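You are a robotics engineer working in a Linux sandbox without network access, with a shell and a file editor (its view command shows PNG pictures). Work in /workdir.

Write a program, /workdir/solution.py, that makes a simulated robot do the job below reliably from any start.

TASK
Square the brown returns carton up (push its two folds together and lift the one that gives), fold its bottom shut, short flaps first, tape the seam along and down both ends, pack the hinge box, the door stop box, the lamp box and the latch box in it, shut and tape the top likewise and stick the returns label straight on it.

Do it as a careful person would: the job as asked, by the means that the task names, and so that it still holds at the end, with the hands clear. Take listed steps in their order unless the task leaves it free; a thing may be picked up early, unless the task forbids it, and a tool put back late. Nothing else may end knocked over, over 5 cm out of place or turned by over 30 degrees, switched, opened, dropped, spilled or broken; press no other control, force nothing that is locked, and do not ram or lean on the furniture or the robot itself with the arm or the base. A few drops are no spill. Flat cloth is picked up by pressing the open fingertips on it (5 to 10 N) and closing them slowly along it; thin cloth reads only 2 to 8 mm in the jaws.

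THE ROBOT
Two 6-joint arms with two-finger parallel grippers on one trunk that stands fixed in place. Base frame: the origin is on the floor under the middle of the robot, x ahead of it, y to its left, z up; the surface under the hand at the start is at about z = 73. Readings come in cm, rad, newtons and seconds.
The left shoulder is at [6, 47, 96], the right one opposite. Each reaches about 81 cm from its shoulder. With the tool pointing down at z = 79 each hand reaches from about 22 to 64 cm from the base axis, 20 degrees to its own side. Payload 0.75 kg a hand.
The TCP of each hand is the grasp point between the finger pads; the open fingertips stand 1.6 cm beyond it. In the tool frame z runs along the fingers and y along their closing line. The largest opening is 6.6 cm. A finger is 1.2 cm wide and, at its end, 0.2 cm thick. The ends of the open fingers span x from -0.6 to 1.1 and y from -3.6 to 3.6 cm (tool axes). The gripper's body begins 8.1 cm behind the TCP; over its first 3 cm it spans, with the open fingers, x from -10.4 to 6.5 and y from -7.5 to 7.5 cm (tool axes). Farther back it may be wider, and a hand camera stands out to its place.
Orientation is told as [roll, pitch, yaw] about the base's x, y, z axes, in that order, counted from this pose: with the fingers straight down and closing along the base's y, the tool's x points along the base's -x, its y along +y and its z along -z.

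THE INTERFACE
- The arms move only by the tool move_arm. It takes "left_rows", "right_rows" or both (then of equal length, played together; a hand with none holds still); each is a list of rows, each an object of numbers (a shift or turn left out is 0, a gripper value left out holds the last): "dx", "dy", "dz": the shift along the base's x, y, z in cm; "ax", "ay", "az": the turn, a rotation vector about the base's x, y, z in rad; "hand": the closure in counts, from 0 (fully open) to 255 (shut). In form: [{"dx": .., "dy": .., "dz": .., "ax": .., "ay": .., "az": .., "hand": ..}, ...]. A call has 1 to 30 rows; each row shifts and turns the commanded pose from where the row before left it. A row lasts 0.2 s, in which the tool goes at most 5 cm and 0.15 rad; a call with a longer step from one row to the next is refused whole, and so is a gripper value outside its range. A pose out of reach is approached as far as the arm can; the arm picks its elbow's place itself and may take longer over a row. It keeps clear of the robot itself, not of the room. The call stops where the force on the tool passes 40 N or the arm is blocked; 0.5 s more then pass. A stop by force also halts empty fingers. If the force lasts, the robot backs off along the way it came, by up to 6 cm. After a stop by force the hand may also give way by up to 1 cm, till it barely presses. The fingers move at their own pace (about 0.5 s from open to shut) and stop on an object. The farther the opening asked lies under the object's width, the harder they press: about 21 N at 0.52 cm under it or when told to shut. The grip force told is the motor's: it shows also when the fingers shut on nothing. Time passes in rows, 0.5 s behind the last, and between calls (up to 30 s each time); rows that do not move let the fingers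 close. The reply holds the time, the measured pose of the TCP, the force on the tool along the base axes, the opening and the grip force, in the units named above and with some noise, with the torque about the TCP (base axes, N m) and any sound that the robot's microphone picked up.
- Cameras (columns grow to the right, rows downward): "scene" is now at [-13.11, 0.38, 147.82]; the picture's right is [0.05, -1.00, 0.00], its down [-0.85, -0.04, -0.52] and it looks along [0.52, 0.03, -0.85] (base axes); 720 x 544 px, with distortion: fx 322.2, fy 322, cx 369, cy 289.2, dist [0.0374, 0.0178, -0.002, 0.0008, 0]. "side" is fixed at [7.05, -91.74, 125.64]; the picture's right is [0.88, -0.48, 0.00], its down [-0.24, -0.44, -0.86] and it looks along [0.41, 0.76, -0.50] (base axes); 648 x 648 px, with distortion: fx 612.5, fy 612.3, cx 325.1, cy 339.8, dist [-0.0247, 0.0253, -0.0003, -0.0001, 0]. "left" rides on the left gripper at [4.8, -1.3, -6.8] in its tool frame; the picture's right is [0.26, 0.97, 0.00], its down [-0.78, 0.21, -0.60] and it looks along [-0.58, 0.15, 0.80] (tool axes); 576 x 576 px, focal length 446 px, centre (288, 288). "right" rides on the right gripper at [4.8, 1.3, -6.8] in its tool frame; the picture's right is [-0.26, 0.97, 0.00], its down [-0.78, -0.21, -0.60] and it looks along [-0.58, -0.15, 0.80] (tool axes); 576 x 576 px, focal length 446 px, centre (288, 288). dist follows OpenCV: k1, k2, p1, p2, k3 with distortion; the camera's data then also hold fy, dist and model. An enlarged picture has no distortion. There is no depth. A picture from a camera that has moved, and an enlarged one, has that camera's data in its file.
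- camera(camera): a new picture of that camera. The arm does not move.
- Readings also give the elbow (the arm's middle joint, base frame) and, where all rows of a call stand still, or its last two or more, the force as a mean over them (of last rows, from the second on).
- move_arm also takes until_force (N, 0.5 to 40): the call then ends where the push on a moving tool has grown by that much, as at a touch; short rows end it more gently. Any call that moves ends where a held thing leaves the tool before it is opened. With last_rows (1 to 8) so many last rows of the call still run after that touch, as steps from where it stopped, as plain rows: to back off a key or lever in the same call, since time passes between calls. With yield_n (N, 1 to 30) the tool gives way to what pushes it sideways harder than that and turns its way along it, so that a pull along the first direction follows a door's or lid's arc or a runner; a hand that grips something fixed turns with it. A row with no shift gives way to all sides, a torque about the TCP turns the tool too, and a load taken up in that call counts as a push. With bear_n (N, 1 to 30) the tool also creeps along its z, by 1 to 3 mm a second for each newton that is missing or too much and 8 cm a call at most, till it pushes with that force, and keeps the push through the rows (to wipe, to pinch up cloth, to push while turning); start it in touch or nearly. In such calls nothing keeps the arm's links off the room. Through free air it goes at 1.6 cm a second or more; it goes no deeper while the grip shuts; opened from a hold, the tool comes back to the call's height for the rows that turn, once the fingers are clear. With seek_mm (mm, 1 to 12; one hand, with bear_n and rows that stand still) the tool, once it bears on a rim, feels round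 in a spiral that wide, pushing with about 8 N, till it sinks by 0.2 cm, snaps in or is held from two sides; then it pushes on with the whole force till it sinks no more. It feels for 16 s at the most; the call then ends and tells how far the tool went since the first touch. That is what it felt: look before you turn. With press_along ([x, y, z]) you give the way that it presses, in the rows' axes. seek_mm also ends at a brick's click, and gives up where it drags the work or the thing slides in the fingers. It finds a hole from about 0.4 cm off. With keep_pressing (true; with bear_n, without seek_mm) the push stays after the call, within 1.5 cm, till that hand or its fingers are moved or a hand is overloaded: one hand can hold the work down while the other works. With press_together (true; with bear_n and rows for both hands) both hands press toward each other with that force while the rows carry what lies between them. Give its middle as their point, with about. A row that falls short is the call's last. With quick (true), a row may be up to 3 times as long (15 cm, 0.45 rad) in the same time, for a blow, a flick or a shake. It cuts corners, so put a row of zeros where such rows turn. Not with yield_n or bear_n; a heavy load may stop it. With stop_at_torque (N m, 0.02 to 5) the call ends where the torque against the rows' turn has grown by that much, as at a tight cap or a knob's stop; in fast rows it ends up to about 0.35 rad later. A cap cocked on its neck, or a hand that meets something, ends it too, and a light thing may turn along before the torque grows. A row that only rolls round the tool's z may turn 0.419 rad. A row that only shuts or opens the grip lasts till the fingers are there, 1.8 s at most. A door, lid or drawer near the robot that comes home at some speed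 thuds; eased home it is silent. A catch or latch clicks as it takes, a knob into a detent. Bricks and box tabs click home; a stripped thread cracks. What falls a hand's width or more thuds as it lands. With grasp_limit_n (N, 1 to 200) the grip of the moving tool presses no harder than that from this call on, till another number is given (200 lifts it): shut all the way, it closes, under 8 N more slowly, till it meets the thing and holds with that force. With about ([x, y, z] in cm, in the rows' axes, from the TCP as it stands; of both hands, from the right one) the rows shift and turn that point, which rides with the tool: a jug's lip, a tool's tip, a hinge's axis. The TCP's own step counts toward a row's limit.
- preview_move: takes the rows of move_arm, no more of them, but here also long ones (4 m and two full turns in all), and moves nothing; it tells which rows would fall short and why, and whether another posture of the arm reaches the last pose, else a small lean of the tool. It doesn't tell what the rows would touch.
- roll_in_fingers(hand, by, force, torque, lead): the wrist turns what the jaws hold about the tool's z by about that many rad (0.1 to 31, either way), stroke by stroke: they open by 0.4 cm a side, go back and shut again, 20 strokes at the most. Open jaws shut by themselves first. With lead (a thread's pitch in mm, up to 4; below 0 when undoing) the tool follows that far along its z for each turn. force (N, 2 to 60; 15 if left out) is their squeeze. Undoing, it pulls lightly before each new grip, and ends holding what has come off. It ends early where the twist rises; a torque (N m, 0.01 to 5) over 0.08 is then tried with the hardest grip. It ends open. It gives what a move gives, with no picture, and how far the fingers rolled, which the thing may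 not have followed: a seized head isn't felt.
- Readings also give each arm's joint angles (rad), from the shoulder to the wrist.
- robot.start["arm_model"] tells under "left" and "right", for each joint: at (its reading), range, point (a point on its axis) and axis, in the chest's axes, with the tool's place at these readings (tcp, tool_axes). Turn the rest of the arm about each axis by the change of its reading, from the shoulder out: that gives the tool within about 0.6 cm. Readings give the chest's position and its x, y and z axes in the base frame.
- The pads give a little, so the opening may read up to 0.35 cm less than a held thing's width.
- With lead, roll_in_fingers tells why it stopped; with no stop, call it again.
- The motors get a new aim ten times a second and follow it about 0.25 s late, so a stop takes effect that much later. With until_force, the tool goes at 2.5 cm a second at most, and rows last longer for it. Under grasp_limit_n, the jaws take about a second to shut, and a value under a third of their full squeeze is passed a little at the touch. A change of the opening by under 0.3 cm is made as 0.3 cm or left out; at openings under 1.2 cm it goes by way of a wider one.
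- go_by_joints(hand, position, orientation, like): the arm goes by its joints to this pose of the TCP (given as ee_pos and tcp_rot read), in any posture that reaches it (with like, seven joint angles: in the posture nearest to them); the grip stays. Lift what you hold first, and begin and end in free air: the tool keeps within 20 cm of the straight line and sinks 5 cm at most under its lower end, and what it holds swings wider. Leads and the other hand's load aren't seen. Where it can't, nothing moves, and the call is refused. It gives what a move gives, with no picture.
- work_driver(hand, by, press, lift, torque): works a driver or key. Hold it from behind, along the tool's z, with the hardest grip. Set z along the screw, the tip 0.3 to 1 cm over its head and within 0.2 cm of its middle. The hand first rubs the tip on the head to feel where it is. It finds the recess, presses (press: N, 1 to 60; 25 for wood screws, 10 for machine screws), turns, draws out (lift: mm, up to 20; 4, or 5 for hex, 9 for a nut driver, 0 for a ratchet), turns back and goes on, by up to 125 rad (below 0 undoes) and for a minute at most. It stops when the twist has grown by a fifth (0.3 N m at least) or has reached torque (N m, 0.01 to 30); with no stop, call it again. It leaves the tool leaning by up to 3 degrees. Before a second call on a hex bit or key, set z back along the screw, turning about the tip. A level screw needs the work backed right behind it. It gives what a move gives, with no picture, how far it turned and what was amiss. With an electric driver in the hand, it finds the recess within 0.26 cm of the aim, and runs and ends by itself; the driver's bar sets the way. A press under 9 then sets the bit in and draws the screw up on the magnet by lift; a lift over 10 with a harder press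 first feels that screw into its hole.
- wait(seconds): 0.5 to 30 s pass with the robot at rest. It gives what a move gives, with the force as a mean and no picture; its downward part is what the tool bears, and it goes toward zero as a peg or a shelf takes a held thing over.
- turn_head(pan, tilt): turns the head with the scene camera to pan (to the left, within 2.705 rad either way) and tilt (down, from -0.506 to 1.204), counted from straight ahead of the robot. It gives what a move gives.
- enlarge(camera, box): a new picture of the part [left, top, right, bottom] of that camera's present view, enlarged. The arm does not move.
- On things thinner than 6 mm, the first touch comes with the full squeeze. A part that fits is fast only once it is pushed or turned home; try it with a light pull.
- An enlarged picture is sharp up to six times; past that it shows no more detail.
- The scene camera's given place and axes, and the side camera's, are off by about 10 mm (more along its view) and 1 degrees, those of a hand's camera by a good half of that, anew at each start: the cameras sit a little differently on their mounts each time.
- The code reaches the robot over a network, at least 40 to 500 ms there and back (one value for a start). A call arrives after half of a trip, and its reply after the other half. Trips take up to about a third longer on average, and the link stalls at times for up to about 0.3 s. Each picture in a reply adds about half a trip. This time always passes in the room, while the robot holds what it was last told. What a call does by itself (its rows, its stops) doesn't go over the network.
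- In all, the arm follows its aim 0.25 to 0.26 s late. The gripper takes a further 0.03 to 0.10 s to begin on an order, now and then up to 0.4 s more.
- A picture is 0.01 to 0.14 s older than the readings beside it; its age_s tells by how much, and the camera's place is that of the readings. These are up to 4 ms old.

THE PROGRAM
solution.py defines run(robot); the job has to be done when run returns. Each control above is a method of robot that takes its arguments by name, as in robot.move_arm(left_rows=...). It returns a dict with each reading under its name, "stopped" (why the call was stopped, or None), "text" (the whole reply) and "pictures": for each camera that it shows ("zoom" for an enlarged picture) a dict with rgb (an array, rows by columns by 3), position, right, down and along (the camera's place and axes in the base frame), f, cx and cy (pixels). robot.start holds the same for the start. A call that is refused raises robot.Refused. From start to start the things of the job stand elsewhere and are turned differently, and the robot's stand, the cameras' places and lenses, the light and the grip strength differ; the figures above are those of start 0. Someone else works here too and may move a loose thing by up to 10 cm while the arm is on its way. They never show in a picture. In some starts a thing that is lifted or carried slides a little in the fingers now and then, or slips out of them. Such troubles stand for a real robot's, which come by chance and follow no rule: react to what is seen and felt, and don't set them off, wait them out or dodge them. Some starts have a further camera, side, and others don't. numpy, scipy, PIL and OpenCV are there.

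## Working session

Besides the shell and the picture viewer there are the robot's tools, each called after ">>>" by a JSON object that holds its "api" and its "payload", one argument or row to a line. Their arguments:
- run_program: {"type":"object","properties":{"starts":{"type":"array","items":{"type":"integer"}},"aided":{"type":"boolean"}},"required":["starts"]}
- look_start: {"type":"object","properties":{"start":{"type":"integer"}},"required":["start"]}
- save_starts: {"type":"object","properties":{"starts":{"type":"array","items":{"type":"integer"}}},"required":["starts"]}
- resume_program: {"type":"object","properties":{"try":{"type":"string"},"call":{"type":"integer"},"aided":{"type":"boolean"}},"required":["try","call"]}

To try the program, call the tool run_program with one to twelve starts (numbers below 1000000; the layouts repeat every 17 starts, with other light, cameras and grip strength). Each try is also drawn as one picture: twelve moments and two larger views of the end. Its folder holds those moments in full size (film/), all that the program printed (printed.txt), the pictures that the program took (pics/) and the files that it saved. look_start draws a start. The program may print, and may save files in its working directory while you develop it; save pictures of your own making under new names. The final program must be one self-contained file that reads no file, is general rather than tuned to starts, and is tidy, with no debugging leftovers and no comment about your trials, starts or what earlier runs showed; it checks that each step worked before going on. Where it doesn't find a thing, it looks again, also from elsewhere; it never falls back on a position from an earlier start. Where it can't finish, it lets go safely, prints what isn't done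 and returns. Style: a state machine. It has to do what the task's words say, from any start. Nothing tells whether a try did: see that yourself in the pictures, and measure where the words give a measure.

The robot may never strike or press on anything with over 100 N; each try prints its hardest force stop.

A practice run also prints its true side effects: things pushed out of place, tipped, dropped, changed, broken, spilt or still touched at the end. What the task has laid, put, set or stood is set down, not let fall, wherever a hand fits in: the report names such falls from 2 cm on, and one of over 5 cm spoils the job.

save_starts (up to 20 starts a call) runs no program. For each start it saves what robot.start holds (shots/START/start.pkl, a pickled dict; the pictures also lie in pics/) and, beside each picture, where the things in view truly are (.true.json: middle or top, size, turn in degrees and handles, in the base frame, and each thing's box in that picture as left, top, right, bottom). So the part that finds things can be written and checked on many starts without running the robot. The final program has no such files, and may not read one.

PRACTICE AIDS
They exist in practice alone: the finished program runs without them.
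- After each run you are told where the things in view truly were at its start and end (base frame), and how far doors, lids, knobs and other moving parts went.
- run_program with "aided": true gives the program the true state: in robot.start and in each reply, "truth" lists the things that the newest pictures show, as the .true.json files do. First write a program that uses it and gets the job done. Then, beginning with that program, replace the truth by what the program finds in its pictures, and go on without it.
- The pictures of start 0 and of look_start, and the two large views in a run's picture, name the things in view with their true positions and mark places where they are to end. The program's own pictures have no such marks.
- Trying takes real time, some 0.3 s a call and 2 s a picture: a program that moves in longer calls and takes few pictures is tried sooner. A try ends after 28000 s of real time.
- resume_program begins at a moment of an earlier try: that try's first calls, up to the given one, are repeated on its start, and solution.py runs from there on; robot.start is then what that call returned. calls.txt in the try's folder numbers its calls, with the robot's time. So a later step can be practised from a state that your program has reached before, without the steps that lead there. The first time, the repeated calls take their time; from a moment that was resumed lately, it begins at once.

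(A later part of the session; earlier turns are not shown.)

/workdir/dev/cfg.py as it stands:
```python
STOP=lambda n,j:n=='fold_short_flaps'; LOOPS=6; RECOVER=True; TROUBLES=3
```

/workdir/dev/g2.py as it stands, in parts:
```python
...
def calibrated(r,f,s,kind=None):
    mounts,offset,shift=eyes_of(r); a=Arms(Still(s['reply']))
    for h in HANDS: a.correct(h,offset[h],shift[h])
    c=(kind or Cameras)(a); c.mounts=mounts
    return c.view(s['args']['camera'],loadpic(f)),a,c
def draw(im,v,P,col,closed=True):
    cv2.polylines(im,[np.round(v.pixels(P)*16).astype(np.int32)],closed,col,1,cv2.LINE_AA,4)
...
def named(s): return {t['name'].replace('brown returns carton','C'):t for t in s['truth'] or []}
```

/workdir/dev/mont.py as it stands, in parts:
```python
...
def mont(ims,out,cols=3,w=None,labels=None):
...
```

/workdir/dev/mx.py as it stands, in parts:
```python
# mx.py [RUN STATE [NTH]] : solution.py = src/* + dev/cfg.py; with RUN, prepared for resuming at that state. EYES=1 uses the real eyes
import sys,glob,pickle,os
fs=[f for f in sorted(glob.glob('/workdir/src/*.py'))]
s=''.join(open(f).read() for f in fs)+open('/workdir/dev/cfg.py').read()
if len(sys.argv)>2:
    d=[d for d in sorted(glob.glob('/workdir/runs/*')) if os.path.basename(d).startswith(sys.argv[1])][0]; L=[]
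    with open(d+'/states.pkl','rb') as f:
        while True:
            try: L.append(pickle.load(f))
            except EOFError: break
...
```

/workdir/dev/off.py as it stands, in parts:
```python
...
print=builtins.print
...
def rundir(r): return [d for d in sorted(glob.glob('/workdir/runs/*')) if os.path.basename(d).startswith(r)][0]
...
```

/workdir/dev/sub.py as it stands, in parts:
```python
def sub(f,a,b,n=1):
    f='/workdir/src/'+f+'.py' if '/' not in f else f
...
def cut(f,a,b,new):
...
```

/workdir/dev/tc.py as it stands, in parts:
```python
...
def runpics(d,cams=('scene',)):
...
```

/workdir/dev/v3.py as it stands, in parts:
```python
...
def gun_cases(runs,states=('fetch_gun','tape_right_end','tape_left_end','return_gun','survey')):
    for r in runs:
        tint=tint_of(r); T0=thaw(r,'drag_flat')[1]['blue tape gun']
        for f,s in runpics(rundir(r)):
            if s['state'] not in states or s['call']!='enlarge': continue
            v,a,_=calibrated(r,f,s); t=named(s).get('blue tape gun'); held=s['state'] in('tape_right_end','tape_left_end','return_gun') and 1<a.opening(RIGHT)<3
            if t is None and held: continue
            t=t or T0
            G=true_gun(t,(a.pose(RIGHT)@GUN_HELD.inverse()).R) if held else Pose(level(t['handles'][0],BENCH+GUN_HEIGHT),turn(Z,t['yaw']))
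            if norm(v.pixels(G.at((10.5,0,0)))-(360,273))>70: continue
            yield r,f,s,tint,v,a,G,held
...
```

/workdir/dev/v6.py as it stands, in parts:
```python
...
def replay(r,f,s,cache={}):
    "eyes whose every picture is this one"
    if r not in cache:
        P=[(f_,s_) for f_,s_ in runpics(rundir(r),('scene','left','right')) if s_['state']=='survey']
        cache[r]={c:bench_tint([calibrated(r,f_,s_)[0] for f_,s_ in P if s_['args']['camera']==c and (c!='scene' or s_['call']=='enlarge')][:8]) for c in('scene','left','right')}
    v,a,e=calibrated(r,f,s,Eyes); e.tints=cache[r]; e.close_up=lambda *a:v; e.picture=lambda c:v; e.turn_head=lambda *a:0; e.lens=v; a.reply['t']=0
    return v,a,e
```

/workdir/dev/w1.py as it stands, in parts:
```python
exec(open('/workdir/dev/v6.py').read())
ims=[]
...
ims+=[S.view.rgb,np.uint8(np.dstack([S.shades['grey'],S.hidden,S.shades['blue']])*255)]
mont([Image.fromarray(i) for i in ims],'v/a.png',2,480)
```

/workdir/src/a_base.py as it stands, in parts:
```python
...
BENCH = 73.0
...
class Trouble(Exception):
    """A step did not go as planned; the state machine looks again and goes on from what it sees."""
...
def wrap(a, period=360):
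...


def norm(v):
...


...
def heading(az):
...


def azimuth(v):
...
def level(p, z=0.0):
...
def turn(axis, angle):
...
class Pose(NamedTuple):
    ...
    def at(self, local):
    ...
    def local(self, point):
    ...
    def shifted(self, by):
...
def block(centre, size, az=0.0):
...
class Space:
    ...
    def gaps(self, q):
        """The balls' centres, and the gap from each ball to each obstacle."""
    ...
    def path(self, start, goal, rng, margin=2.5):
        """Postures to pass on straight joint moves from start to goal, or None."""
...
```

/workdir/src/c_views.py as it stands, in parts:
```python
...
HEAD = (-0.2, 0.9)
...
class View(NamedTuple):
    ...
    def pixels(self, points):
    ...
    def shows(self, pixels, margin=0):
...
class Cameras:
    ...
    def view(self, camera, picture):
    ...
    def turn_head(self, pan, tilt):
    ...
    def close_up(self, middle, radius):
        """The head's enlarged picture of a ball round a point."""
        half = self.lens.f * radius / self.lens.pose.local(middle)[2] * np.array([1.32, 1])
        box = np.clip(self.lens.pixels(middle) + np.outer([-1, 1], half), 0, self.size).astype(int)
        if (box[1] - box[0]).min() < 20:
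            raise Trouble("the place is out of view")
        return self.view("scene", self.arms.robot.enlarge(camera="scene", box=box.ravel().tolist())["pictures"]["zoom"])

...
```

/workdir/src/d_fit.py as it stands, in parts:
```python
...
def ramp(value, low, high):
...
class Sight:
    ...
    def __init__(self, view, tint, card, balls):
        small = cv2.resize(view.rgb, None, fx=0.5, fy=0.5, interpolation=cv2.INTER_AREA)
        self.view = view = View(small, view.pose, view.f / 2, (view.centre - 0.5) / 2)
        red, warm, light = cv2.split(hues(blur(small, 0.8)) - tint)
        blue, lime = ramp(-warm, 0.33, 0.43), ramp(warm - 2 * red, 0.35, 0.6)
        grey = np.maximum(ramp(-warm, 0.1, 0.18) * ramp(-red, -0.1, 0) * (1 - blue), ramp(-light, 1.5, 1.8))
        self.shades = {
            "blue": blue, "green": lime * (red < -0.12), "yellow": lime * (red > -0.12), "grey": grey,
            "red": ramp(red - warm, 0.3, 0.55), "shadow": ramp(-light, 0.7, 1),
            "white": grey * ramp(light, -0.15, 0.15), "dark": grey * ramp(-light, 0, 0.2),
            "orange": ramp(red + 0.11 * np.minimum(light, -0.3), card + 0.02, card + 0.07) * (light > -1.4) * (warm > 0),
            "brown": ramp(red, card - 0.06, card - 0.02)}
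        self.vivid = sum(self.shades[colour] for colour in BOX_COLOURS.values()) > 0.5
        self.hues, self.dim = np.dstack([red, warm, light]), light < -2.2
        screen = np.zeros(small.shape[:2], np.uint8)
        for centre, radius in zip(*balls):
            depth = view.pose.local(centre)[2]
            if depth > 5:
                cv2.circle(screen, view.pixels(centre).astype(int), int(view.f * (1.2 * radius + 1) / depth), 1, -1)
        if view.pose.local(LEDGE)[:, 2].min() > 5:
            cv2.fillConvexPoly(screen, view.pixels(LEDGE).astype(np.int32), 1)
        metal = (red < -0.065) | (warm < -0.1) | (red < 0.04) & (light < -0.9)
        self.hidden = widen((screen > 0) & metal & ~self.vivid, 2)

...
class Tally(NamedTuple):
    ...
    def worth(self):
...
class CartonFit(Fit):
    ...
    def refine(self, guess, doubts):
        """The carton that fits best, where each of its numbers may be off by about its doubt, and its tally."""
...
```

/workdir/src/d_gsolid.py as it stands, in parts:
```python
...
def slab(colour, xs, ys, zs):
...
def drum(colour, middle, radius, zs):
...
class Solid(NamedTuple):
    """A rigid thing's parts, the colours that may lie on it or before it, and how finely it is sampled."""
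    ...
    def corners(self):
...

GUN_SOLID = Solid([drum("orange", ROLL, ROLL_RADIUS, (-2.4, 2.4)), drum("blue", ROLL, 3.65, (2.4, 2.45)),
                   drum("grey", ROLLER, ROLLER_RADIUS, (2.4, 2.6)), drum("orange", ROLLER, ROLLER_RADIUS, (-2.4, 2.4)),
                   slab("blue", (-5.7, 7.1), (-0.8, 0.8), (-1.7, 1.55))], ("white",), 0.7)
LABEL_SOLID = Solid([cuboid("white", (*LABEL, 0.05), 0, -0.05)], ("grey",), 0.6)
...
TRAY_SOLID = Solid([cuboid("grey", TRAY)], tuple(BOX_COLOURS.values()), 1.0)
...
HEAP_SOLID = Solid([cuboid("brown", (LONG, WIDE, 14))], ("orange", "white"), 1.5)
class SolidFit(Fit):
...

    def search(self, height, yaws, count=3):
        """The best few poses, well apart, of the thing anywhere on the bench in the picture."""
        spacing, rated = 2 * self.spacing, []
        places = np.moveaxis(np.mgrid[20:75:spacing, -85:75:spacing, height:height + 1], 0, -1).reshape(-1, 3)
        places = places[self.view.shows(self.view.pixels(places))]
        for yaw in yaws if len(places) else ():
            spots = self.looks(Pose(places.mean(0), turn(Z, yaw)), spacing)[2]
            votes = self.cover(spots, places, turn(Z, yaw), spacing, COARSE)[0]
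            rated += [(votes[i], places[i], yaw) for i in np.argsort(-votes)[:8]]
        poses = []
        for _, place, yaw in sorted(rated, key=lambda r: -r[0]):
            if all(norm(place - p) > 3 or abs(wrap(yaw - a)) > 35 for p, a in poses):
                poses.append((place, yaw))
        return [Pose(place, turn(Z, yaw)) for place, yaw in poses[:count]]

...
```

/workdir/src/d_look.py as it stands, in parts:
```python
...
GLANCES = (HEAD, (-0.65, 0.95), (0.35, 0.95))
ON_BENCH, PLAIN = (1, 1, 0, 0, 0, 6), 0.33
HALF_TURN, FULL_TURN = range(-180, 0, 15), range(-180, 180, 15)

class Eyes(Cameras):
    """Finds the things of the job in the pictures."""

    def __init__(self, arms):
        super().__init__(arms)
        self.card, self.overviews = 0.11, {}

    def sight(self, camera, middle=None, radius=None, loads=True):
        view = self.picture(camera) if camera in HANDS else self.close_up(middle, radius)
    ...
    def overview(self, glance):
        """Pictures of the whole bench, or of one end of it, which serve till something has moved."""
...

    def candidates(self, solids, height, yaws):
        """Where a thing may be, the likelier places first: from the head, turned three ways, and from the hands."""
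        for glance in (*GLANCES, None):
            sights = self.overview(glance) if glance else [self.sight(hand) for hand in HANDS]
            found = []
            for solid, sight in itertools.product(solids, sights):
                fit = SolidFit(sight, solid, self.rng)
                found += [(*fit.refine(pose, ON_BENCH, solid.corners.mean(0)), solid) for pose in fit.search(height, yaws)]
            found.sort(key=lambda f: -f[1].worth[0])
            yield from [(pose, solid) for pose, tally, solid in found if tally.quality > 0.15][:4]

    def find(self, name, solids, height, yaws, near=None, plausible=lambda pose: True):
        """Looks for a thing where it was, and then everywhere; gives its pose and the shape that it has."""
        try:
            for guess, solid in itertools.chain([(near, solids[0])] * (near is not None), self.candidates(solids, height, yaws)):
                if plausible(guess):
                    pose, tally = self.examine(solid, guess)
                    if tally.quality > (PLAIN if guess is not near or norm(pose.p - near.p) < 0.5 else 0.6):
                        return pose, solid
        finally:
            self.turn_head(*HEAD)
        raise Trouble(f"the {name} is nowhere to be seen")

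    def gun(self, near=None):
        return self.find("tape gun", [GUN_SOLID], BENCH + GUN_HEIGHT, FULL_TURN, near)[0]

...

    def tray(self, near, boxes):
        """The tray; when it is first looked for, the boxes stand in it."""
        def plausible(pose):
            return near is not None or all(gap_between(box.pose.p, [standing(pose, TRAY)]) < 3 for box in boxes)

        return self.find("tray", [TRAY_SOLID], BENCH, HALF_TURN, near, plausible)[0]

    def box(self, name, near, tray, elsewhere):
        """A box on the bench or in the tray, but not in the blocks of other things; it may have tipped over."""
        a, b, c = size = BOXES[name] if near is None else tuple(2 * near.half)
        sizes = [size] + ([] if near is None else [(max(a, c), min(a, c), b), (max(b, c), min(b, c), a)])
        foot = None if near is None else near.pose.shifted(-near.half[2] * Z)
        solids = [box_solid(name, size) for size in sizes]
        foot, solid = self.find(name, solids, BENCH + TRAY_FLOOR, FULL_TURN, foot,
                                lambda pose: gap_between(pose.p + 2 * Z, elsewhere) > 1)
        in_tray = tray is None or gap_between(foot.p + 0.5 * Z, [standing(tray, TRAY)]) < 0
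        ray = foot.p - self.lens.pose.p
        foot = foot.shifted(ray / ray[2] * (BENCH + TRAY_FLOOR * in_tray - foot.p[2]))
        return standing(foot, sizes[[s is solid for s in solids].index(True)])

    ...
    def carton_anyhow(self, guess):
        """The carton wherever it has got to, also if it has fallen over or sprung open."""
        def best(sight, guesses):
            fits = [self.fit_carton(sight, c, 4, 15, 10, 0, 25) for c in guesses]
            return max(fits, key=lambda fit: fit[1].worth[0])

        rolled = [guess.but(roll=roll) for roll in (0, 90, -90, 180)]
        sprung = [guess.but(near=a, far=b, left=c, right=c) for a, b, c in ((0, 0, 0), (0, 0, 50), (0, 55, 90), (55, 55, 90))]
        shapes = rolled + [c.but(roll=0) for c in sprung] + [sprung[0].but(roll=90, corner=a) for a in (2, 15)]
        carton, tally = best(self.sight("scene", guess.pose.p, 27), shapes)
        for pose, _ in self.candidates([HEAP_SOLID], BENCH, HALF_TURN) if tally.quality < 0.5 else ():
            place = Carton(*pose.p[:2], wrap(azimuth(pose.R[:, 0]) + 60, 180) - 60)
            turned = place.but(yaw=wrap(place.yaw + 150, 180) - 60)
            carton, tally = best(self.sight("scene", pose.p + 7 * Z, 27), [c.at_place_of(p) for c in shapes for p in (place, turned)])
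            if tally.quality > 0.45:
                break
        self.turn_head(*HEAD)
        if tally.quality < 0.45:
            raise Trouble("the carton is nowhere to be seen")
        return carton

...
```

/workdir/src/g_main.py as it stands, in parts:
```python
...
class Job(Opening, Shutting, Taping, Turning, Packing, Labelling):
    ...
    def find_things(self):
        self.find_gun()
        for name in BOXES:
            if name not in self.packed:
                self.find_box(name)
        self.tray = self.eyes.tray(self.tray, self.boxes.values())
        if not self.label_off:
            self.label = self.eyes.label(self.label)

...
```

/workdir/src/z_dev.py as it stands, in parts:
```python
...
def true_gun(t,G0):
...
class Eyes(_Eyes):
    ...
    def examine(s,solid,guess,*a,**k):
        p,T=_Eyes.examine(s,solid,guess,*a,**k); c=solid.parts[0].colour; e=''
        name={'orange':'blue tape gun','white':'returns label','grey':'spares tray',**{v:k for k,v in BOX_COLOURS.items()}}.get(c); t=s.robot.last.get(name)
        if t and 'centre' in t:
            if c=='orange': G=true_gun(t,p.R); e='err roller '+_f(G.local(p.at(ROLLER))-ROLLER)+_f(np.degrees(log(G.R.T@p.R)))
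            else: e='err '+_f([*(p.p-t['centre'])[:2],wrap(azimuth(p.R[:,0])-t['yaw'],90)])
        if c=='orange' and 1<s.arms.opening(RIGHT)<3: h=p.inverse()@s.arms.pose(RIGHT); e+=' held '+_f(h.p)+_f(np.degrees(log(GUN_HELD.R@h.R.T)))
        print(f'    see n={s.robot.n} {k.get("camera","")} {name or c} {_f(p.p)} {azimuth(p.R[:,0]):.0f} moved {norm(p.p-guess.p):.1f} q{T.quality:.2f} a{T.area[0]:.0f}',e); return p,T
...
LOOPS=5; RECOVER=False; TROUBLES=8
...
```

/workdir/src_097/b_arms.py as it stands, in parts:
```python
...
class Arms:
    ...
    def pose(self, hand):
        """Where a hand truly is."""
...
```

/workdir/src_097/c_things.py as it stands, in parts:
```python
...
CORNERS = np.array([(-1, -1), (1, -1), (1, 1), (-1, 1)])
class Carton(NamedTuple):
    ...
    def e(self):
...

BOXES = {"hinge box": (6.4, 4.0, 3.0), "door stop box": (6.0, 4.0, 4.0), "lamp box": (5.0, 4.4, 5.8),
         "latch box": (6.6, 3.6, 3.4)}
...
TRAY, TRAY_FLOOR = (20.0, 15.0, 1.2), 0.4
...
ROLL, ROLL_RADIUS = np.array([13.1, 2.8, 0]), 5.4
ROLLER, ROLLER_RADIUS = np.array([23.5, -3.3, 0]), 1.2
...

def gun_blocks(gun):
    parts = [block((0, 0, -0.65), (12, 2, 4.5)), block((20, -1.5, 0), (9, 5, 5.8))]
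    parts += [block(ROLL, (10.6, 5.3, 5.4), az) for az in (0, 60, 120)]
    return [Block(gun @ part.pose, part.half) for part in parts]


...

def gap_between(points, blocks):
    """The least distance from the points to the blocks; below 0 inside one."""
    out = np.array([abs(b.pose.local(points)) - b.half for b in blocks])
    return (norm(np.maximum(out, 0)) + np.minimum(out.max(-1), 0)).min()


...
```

```bash
cd /workdir && sed -i "s#'v/a.png'#'/workdir/v/a.png'#" dev/w1.py && python3 dev/w1.py >/dev/null; ls v/a.png
```

```text
v/a.png
```

View /workdir/v/a.png

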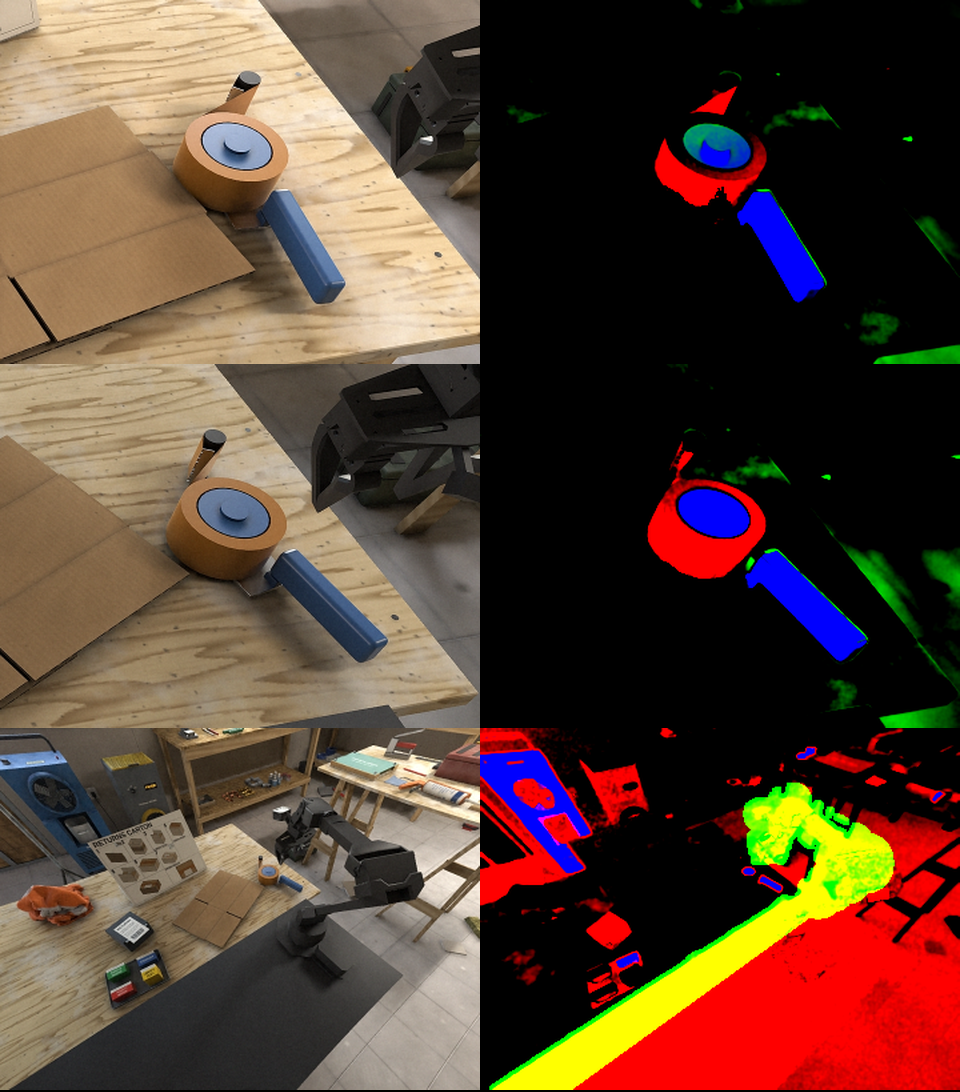

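```bash
cd /workdir && cat dev/sub.py dev/off.py && cat > dev/w2.py <<'EOF'
exec(open('/workdir/dev/v6.py').read())
ims=[]
runs=[os.path.basename(d) for d in sorted(glob.glob('/workdir/runs/09[68]_*'))]
for r in runs:
    P=[(f,s) for f,s in runpics(rundir(r),('scene',)) if s['call']=='enlarge' and 'spares tray' in named(s)][:12]
    def fits(s):
        b=named(s)['spares tray']['box']; return min(b[0],b[1],718-b[2],544-b[3])
    P=[p for p in P if fits(p[1])>3 and all(k in named(p[1]) for k in BOXES)]
    if not P: print(r,'none'); continue
    f,s=P[0]; v,a,e=replay(r,f,s); T=named(s); t=T['spares tray']
    m=np.mean([T[k]['centre'] for k in BOXES],0); g=Pose(np.r_[m[:2],BENCH],turn(Z,T['hinge box']['yaw']))
    p,q=e.examine(TRAY_SOLID,g)
    print(r,s['n'],'guess',(g.p-t['centre'])[:2],wrap(azimuth(g.R[:,0])-t['yaw'],90),'fit',(p.p-t['centre'])[:2],round(wrap(azimuth(p.R[:,0])-t['yaw'],90),1),round(q.quality,2),np.ravel(q))
    S=e.sight('scene',(0,0,0),1); im=S.view.rgb.copy(); draw(im,S.view,p.at(np.c_[CORNERS*np.array(TRAY[:2])/2,[1.2]*4]),(0,255,255)); ims+=[im,np.uint8(np.dstack([S.shades['grey'],S.hidden,S.vivid])*255)]
mont(ims[:12],'/workdir/v/a.png',4,300)
EOF
python3 dev/w2.py
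```

```text
def sub(f,a,b,n=1):
    f='/workdir/src/'+f+'.py' if '/' not in f else f
    s=open(f).read(); assert a in s,(f,a); open(f,'w').write(s.replace(a,b) if n==0 else s.replace(a,b,n))
def cut(f,a,b,new):
    "replace from the start of a up to the start of b"
    f='/workdir/src/'+f+'.py' if '/' not in f else f
    s=open(f).read(); i=s.index(a); j=s.index(b,i+1) if b else len(s); open(f,'w').write(s[:i]+new+s[j:])
# offline: load the program's modules with a stub robot
import glob,pickle,os,sys,tempfile
os.chdir(tempfile.mkdtemp())
exec(''.join(open(f).read() for f in sorted(glob.glob('/workdir/src/*.py'))))
print=builtins.print
def shots(s):
    import json
    T={}
    for f in glob.glob(f'/workdir/shots/{s}/pics/*.true.json'):
        for t in json.load(open(f))['things']: T[t['name'].replace('brown returns carton','C')]=t
    return T
class Stub:
    class Refused(Exception): pass
    def __init__(s,n=0): s.start=pickle.load(open(f'/workdir/shots/{n}/start.pkl','rb'))
def pk(path):
    L=[]
    with open(path,'rb') as f:
        while True:
            try: L.append(pickle.load(f))
            except EOFError: return L
def rundir(r): return [d for d in sorted(glob.glob('/workdir/runs/*')) if os.path.basename(d).startswith(r)][0]
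def thaw(r,state,nth=0):
    name,n,T,data=pickle.loads([x for x in pk(rundir(r)+'/states.pkl') if x[0]==state][nth][2])
    j=Job.__new__(Job); j.__dict__=_thaw(data); return j,TTraceback (most recent call last):
  File "/workdir/dev/w2.py", line 8, in <module>
    P=[p for p in P if fits(p[1])>3 and all(k in named(p[1]) for k in BOXES)]
                       ~~~~^^^^^^
  File "/workdir/dev/w2.py", line 7, in fits
    b=named(s)['spares tray']['box']; return min(b[0],b[1],718-b[2],544-b[3])
      ~~~~~~~~~~~~~~~~~~~~~~~^^^^^^^
KeyError: 'box'
```

View /workdir/v/a.png

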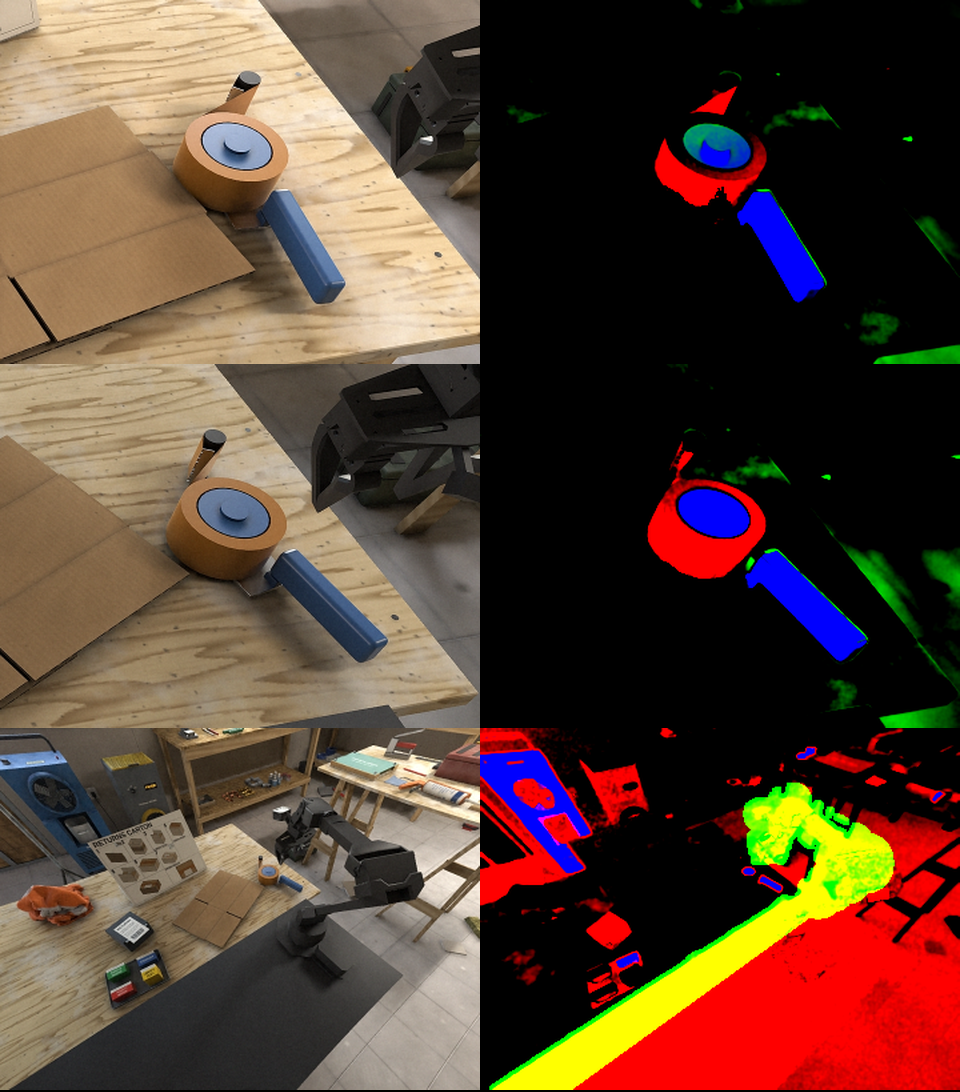

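```bash
cd /workdir && python3 - <<'EOF'
exec(open('dev/sub.py').read())
sub('/workdir/dev/w2.py',"b=named(s)['spares tray']['box']","b=named(s)['spares tray'].get('box',[0]*4)")
EOF
python3 dev/w2.py
```

```text
096_start10 none
096_start11 none
096_start12 none
096_start13 none
096_start4 none
096_start5 none
096_start7 none
096_start9 none
098_start11 none
098_start7 noneTraceback (most recent call last):
  File "/workdir/dev/w2.py", line 15, in <module>
    mont(ims[:12],'/workdir/v/a.png',4,300)
    ~~~~^^^^^^^^^^^^^^^^^^^^^^^^^^^^^^^^^^^
  File "/workdir/mont.py", line 6, in mont
    W=max(i.width for i in ims);H=max(i.height for i in ims)
ValueError: max() iterable argument is empty
```

```bash
cd /workdir && python3 - <<'EOF'
exec(open('dev/sub.py').read())
cut('/workdir/dev/w2.py',"    P=[(f,s) for","    if not P:","""    P=[(f,s) for f,s in runpics(rundir(r),('scene',)) if s['call']=='enlarge' and 'spares tray' in named(s) and all(k in named(s) for k in BOXES)][:12]
    def fits(p):
        v=calibrated(r,*p)[0]; t=named(p[1])['spares tray']; return v.shows(v.pixels(block(t['centre'],TRAY,t['yaw']).pose.at(np.c_[CORNERS*(10,7.5),[0]*4]))).sum()
    P=sorted(P,key=lambda p:-fits(p))
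""")
EOF
python3 dev/w2.py
```

```text
Traceback (most recent call last):
  File "/workdir/dev/w2.py", line 12, in <module>
    p,q=e.examine(TRAY_SOLID,g)
        ~~~~~~~~~^^^^^^^^^^^^^^
  File "<string>", line 2720, in examine
AttributeError: 'Still' object has no attribute 'last'
```

```bash
cd /workdir && sed -i 's/calibrated(r,f,s,Eyes)/calibrated(r,f,s,_Eyes)/' dev/v6.py && python3 dev/w2.py
```

```text
096_start10 96 guess [ 0.15 -0.08] 0.0 fit [0.02 1.04] -0.0 0.37 [16.39 41.46 12.34 30.56]
096_start11 none
096_start12 710 guess [0.   0.05] 0.0 fit [-0.04  0.34] 0.4 -0.05 [-0.24  2.03  4.47 13.11]
096_start13 9 guess [-0.  -0.1] -1.4210854715202004e-14 fit [0.1  0.14] 2.2 0.47 [ 85.08 138.15  37.89 102.52]
096_start4 8 guess [-0.1 -0.1] 0.0 fit [-0.03 -0.02] 2.6 0.41 [121.86 174.89  31.95  99.29]
096_start5 353 guess [-0.1 -0.1] 0.0 fit [ 0.26 -0.51] -0.1 0.51 [57.63 90.35 22.51 54.53]
096_start7 none
096_start9 88 guess [-0.03  0.08] 0.0 fit [0.03 0.19] 0.9 0.38 [29.24 73.25 19.93 35.65]
098_start11 none
098_start7 none
```

View /workdir/v/a.png

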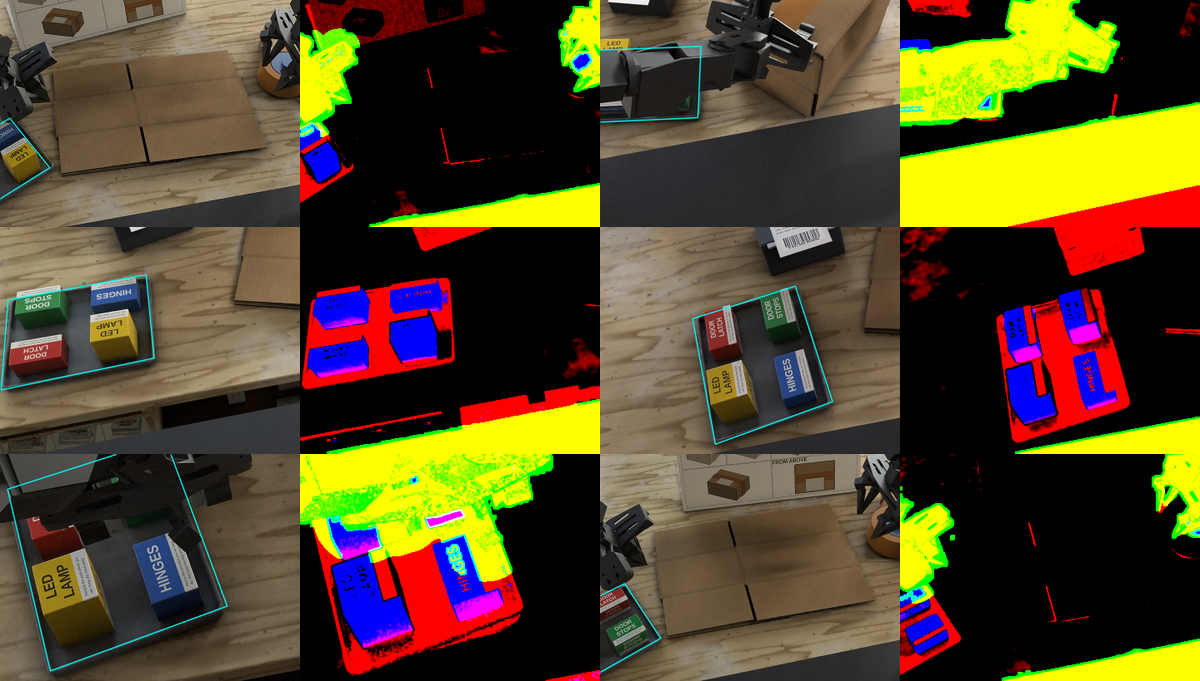

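```bash
cd /workdir && python3 - <<'EOF'
exec(open('dev/sub.py').read())
sub('c_things','''def gap_between(points, blocks):
    """The least distance from the points to the blocks; below 0 inside one."""
    out = np.array([abs(b.pose.local(points)) - b.half for b in blocks])
    return (norm(np.maximum(out, 0)) + np.minimum(out.max(-1), 0)).min()
''','''def gaps(points, blocks):
    """Each point's distance from the nearest block; below 0 inside one."""
    out = np.array([abs(b.pose.local(points)) - b.half for b in blocks])
    return (norm(np.maximum(out, 0)) + np.minimum(out.max(-1), 0)).min(0)


def gap_between(points, blocks):
    return gaps(points, blocks).min()
''')
sub('d_gsolid','def search(self, height, yaws, count=3):','def search(self, height, yaws, plausible, count=3):')
sub('d_gsolid','places = places[self.view.shows(self.view.pixels(places))]','places = places[self.view.shows(self.view.pixels(places)) & plausible(places)]')
sub('d_gsolid','''GUN_SOLID = Solid([drum("orange", ROLL, ROLL_RADIUS, (-2.4, 2.4)), drum("blue", ROLL, 3.65, (2.4, 2.45)),
                   drum("grey", ROLLER, ROLLER_RADIUS, (2.4, 2.6)), drum("orange", ROLLER, ROLLER_RADIUS, (-2.4, 2.4)),
                   slab("blue", (-5.7, 7.1), (-0.8, 0.8), (-1.7, 1.55))], ("white",), 0.7)''','''GUN_SOLID = Solid([drum("orange", ROLL, ROLL_RADIUS, (-2.4, 2.4)), drum("blue", ROLL, 3.65, (2.4, 2.45)),
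                   drum("grey", ROLLER, ROLLER_RADIUS, (2.4, 2.6)), drum("orange", ROLLER, ROLLER_RADIUS, (-2.4, 2.4)),
                   slab("blue", (-5.7, 7.1), (-0.8, 0.8), (-1.7, 1.55))], ("white", "sheen", "dim"), 0.7)''')
sub('d_fit','''            "brown": ramp(red, card - 0.06, card - 0.02)}''','''            "brown": ramp(red, card - 0.06, card - 0.02), "dim": ramp(-light, 1.25, 1.4),
            "sheen": ramp(red - warm / 3, 0.05, 0.08) * ramp(light, -0.2, -0.1)}''')
sub('d_look','def candidates(self, solids, height, yaws):','def candidates(self, solids, height, yaws, plausible=anywhere):')
sub('d_look','''found += [(*fit.refine(pose, ON_BENCH, solid.corners.mean(0)), solid) for pose in fit.search(height, yaws)]''','''found += [(*fit.refine(pose, ON_BENCH, solid.corners.mean(0)), solid)
                          for pose in fit.search(height, yaws, plausible)]''')
sub('d_look','''class Eyes(Cameras):''','''def anywhere(places):
    return True


class Eyes(Cameras):''')
cut('d_look','    def find(self,','    def gun(self','''    def find(self, name, solids, height, yaws, near=None, plausible=anywhere):
        """Looks for a thing where it was, and then everywhere; gives its pose and the shape that it has."""
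        try:
            for guess, solid in itertools.chain([(near, solids[0])] * (near is not None),
                                                self.candidates(solids, height, yaws, plausible)):
                pose, tally = self.examine(solid, guess)
                if tally.quality > (PLAIN if guess is not near or norm(pose.p - near.p) < 0.5 else 0.6):
                    return pose, solid
        finally:
            self.turn_head(*HEAD)
        raise Trouble(f"the {name} is nowhere to be seen")

''')
cut('d_look','    def tray(self','    def box(self','''    def tray(self, near):
        pose, tally = self.examine(TRAY_SOLID, near)
        if tally.area[0] < 60 or tally.quality > 0.2 and norm(pose.p - near.p) < 1.2:
            return near
        return self.find("tray", [TRAY_SOLID], BENCH, HALF_TURN, near, lambda places: norm(places - near.p) < 15)[0]

''')
sub('d_look','lambda pose: gap_between(pose.p + 2 * Z, elsewhere) > 1)','lambda places: gaps(places + 2 * Z, elsewhere) > 1)')
sub('g_main','''        self.tray = self.eyes.tray(self.tray, self.boxes.values())''','''        self.tray = self.eyes.tray(self.tray or tray_under(self.boxes.values()))''')
sub('c_things','''def gun_blocks(gun):''','''def tray_under(boxes):
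    """Where to look for the tray in which the boxes stand side by side."""
    yaw = azimuth(sum(heading(2 * azimuth(box.pose.R[:, 0])) for box in boxes)) / 2
    return Pose(level(np.mean([box.pose.p for box in boxes], 0)) + BENCH * Z, turn(Z, yaw))


def gun_blocks(gun):''')
EOF
grep -n "def gaps\|gaps(" src/*.py | head; grep -n "^class Pose" -A3 src/a_base.py; cat dev/v3.py | head -30; cat > dev/w3.py <<'EOF'
exec(open('/workdir/dev/v6.py').read())
for r,ns in (('098_start7',(66,80,90)),('098_start11',(67,))):
    P={s['n']:(f,s) for f,s in runpics(rundir(r),('scene',))}
    for n in ns:
        f,s=P[n]; v,a,e=replay(r,f,s); e.card=.11
        t=named(s)['blue tape gun']; G=true_gun(t,turn(Z,t['yaw']))
        p,q=e.examine(GUN_SOLID,G.shifted(np.array([.5,.5,0]))); print(r,n,G.local(p.at(ROLLER))-ROLLER,round(q.quality,2),np.ravel(q))
EOF
python3 dev/w3.py
```

```text
src/a_base.py:283:    def gaps(self, q):
src/a_base.py:295:        gaps = self.gaps(q)[1]
src/a_base.py:301:        ends = [self.gaps(start), self.gaps(goal)]
src/a_base.py:306:                centres, gaps = self.gaps(part)
src/c_things.py:147:def gaps(points, blocks):
src/c_things.py:154:    return gaps(points, blocks).min()
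src/d_look.py:101:                                lambda places: gaps(places + 2 * Z, elsewhere) > 1)
src/g_main.py:47:            return np.maximum(1 - space.gaps(postures)[1], 0).sum((1, 2)).mean()
81:class Pose(NamedTuple):
82-    p: np.ndarray
83-    R: np.ndarray
84-
exec(open('/workdir/dev/v1.py').read())
def gun_cases(runs,states=('fetch_gun','tape_right_end','tape_left_end','return_gun','survey')):
    for r in runs:
        tint=tint_of(r); T0=thaw(r,'drag_flat')[1]['blue tape gun']
        for f,s in runpics(rundir(r)):
            if s['state'] not in states or s['call']!='enlarge': continue
            v,a,_=calibrated(r,f,s); t=named(s).get('blue tape gun'); held=s['state'] in('tape_right_end','tape_left_end','return_gun') and 1<a.opening(RIGHT)<3
            if t is None and held: continue
            t=t or T0
            G=true_gun(t,(a.pose(RIGHT)@GUN_HELD.inverse()).R) if held else Pose(level(t['handles'][0],BENCH+GUN_HEIGHT),turn(Z,t['yaw']))
            if norm(v.pixels(G.at((10.5,0,0)))-(360,273))>70: continue
            yield r,f,s,tint,v,a,G,held
def circle(c,r,w,n=40): 
    a=np.linspace(0,360,n,endpoint=False); return np.c_[c[0]+r*cos(a),c[1]+r*sin(a),np.full(n,w)]
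098_start7 66 [-0.17  0.1   0.  ] 0.59 [ 65.   108.    86.16 133.6 ]
098_start7 80 [-0.66 -0.34  0.  ] 0.6 [17.45 26.31 18.16 31.93]
098_start7 90 [-0.19  0.08  0.  ] 0.59 [ 65.75 108.87  86.25 133.61]
098_start11 67 [-0.16 -0.18 -0.  ] 0.79 [115.94 144.39  99.19 144.31]
```

```bash
cd /workdir && python3 - <<'EOF'
exec(open('dev/sub.py').read())
sub('c_things','def gaps(points, blocks):','def clearances(points, blocks):')
sub('c_things','return gaps(points, blocks).min()','return clearances(points, blocks).min()')
sub('d_look','lambda places: gaps(places','lambda places: clearances(places')
cut('d_look','    def candidates(','    def gun(self','''    def candidates(self, solids, height, yaws, plausible=anywhere):
        """Where a thing may be, the likelier places first: from the head, turned three ways, and from the hands."""
        for camera, glance in [("scene", glance) for glance in GLANCES] + [(hand, HEAD) for hand in HANDS]:
            found = []
            for solid, sight in itertools.product(solids, [self.sight(camera)] if camera in HANDS else self.overview(glance)):
                fit = SolidFit(sight, solid, self.rng)
                found += [(*fit.refine(pose, ON_BENCH, solid.corners.mean(0)), solid)
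                          for pose in fit.search(height, yaws, plausible)]
            found.sort(key=lambda f: -f[1].worth[0])
            for pose, _, solid in [f for f in found if f[1].quality > 0.15][:4]:
                for viewpoint in dict.fromkeys([("scene", HEAD), (camera, glance)]):
                    self.turn_head(*viewpoint[1])
                    yield pose, solid, viewpoint[0]

    def find(self, name, solids, height, yaws, near=None, plausible=anywhere):
        """Looks for a thing where it was, and then everywhere; gives its pose and the shape that it has."""
        try:
            for guess, solid, camera in itertools.chain([(near, solids[0], "scene")] * (near is not None),
                                                        self.candidates(solids, height, yaws, plausible)):
                pose, tally = self.examine(solid, guess, camera=camera)
                if tally.quality > (PLAIN if guess is not near or norm(pose.p - near.p) < 0.5 else 0.6):
                    return pose, solid
        finally:
            self.turn_head(*HEAD)
        raise Trouble(f"the {name} is nowhere to be seen")

''')
sub('d_look','for pose, _ in self.candidates([HEAP_SOLID]','for pose, *_ in self.candidates([HEAP_SOLID]')
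sub('c_views','''        if (box[1] - box[0]).min() < 20:
            raise Trouble("the place is out of view")
''','''        if (box[1] - box[0]).min() < 20:
            box = np.array([(0, 0), self.size])
''')
open('dev/cfg.py','w').write("STOP=None; LOOPS=14; RECOVER=True; TROUBLES=7\n")
EOF
python3 dev/mx.py; cat sm.sh lg.sh
```

```text
#!/bin/bash
# sm.sh [RUN] : troubles and last state of all tries of a run
R=${1:-$(ls runs | tail -1 | cut -c1-3)}; date +%d.%H:%M
for d in runs/${R}_*; do echo "## $d $(grep -a '^==' $d/log.txt | tail -1)"; grep -a -n -v '^ \|^==' $d/log.txt | cut -c1-${W:-130} | head -${N:-9}; done
#!/bin/bash
# lg.sh [RUN] : logs of all tries of the newest run (env G= grep pattern, N= last lines, W= width)
R=${1:-$(ls runs | tail -1 | cut -c1-3)}; date +%d.%H:%M
for d in runs/${R}_*; do echo "## $d"; grep -a "${G:-.}" $d/log.txt | tail -n ${N:-200} | cut -c1-${W:-170}; done
```

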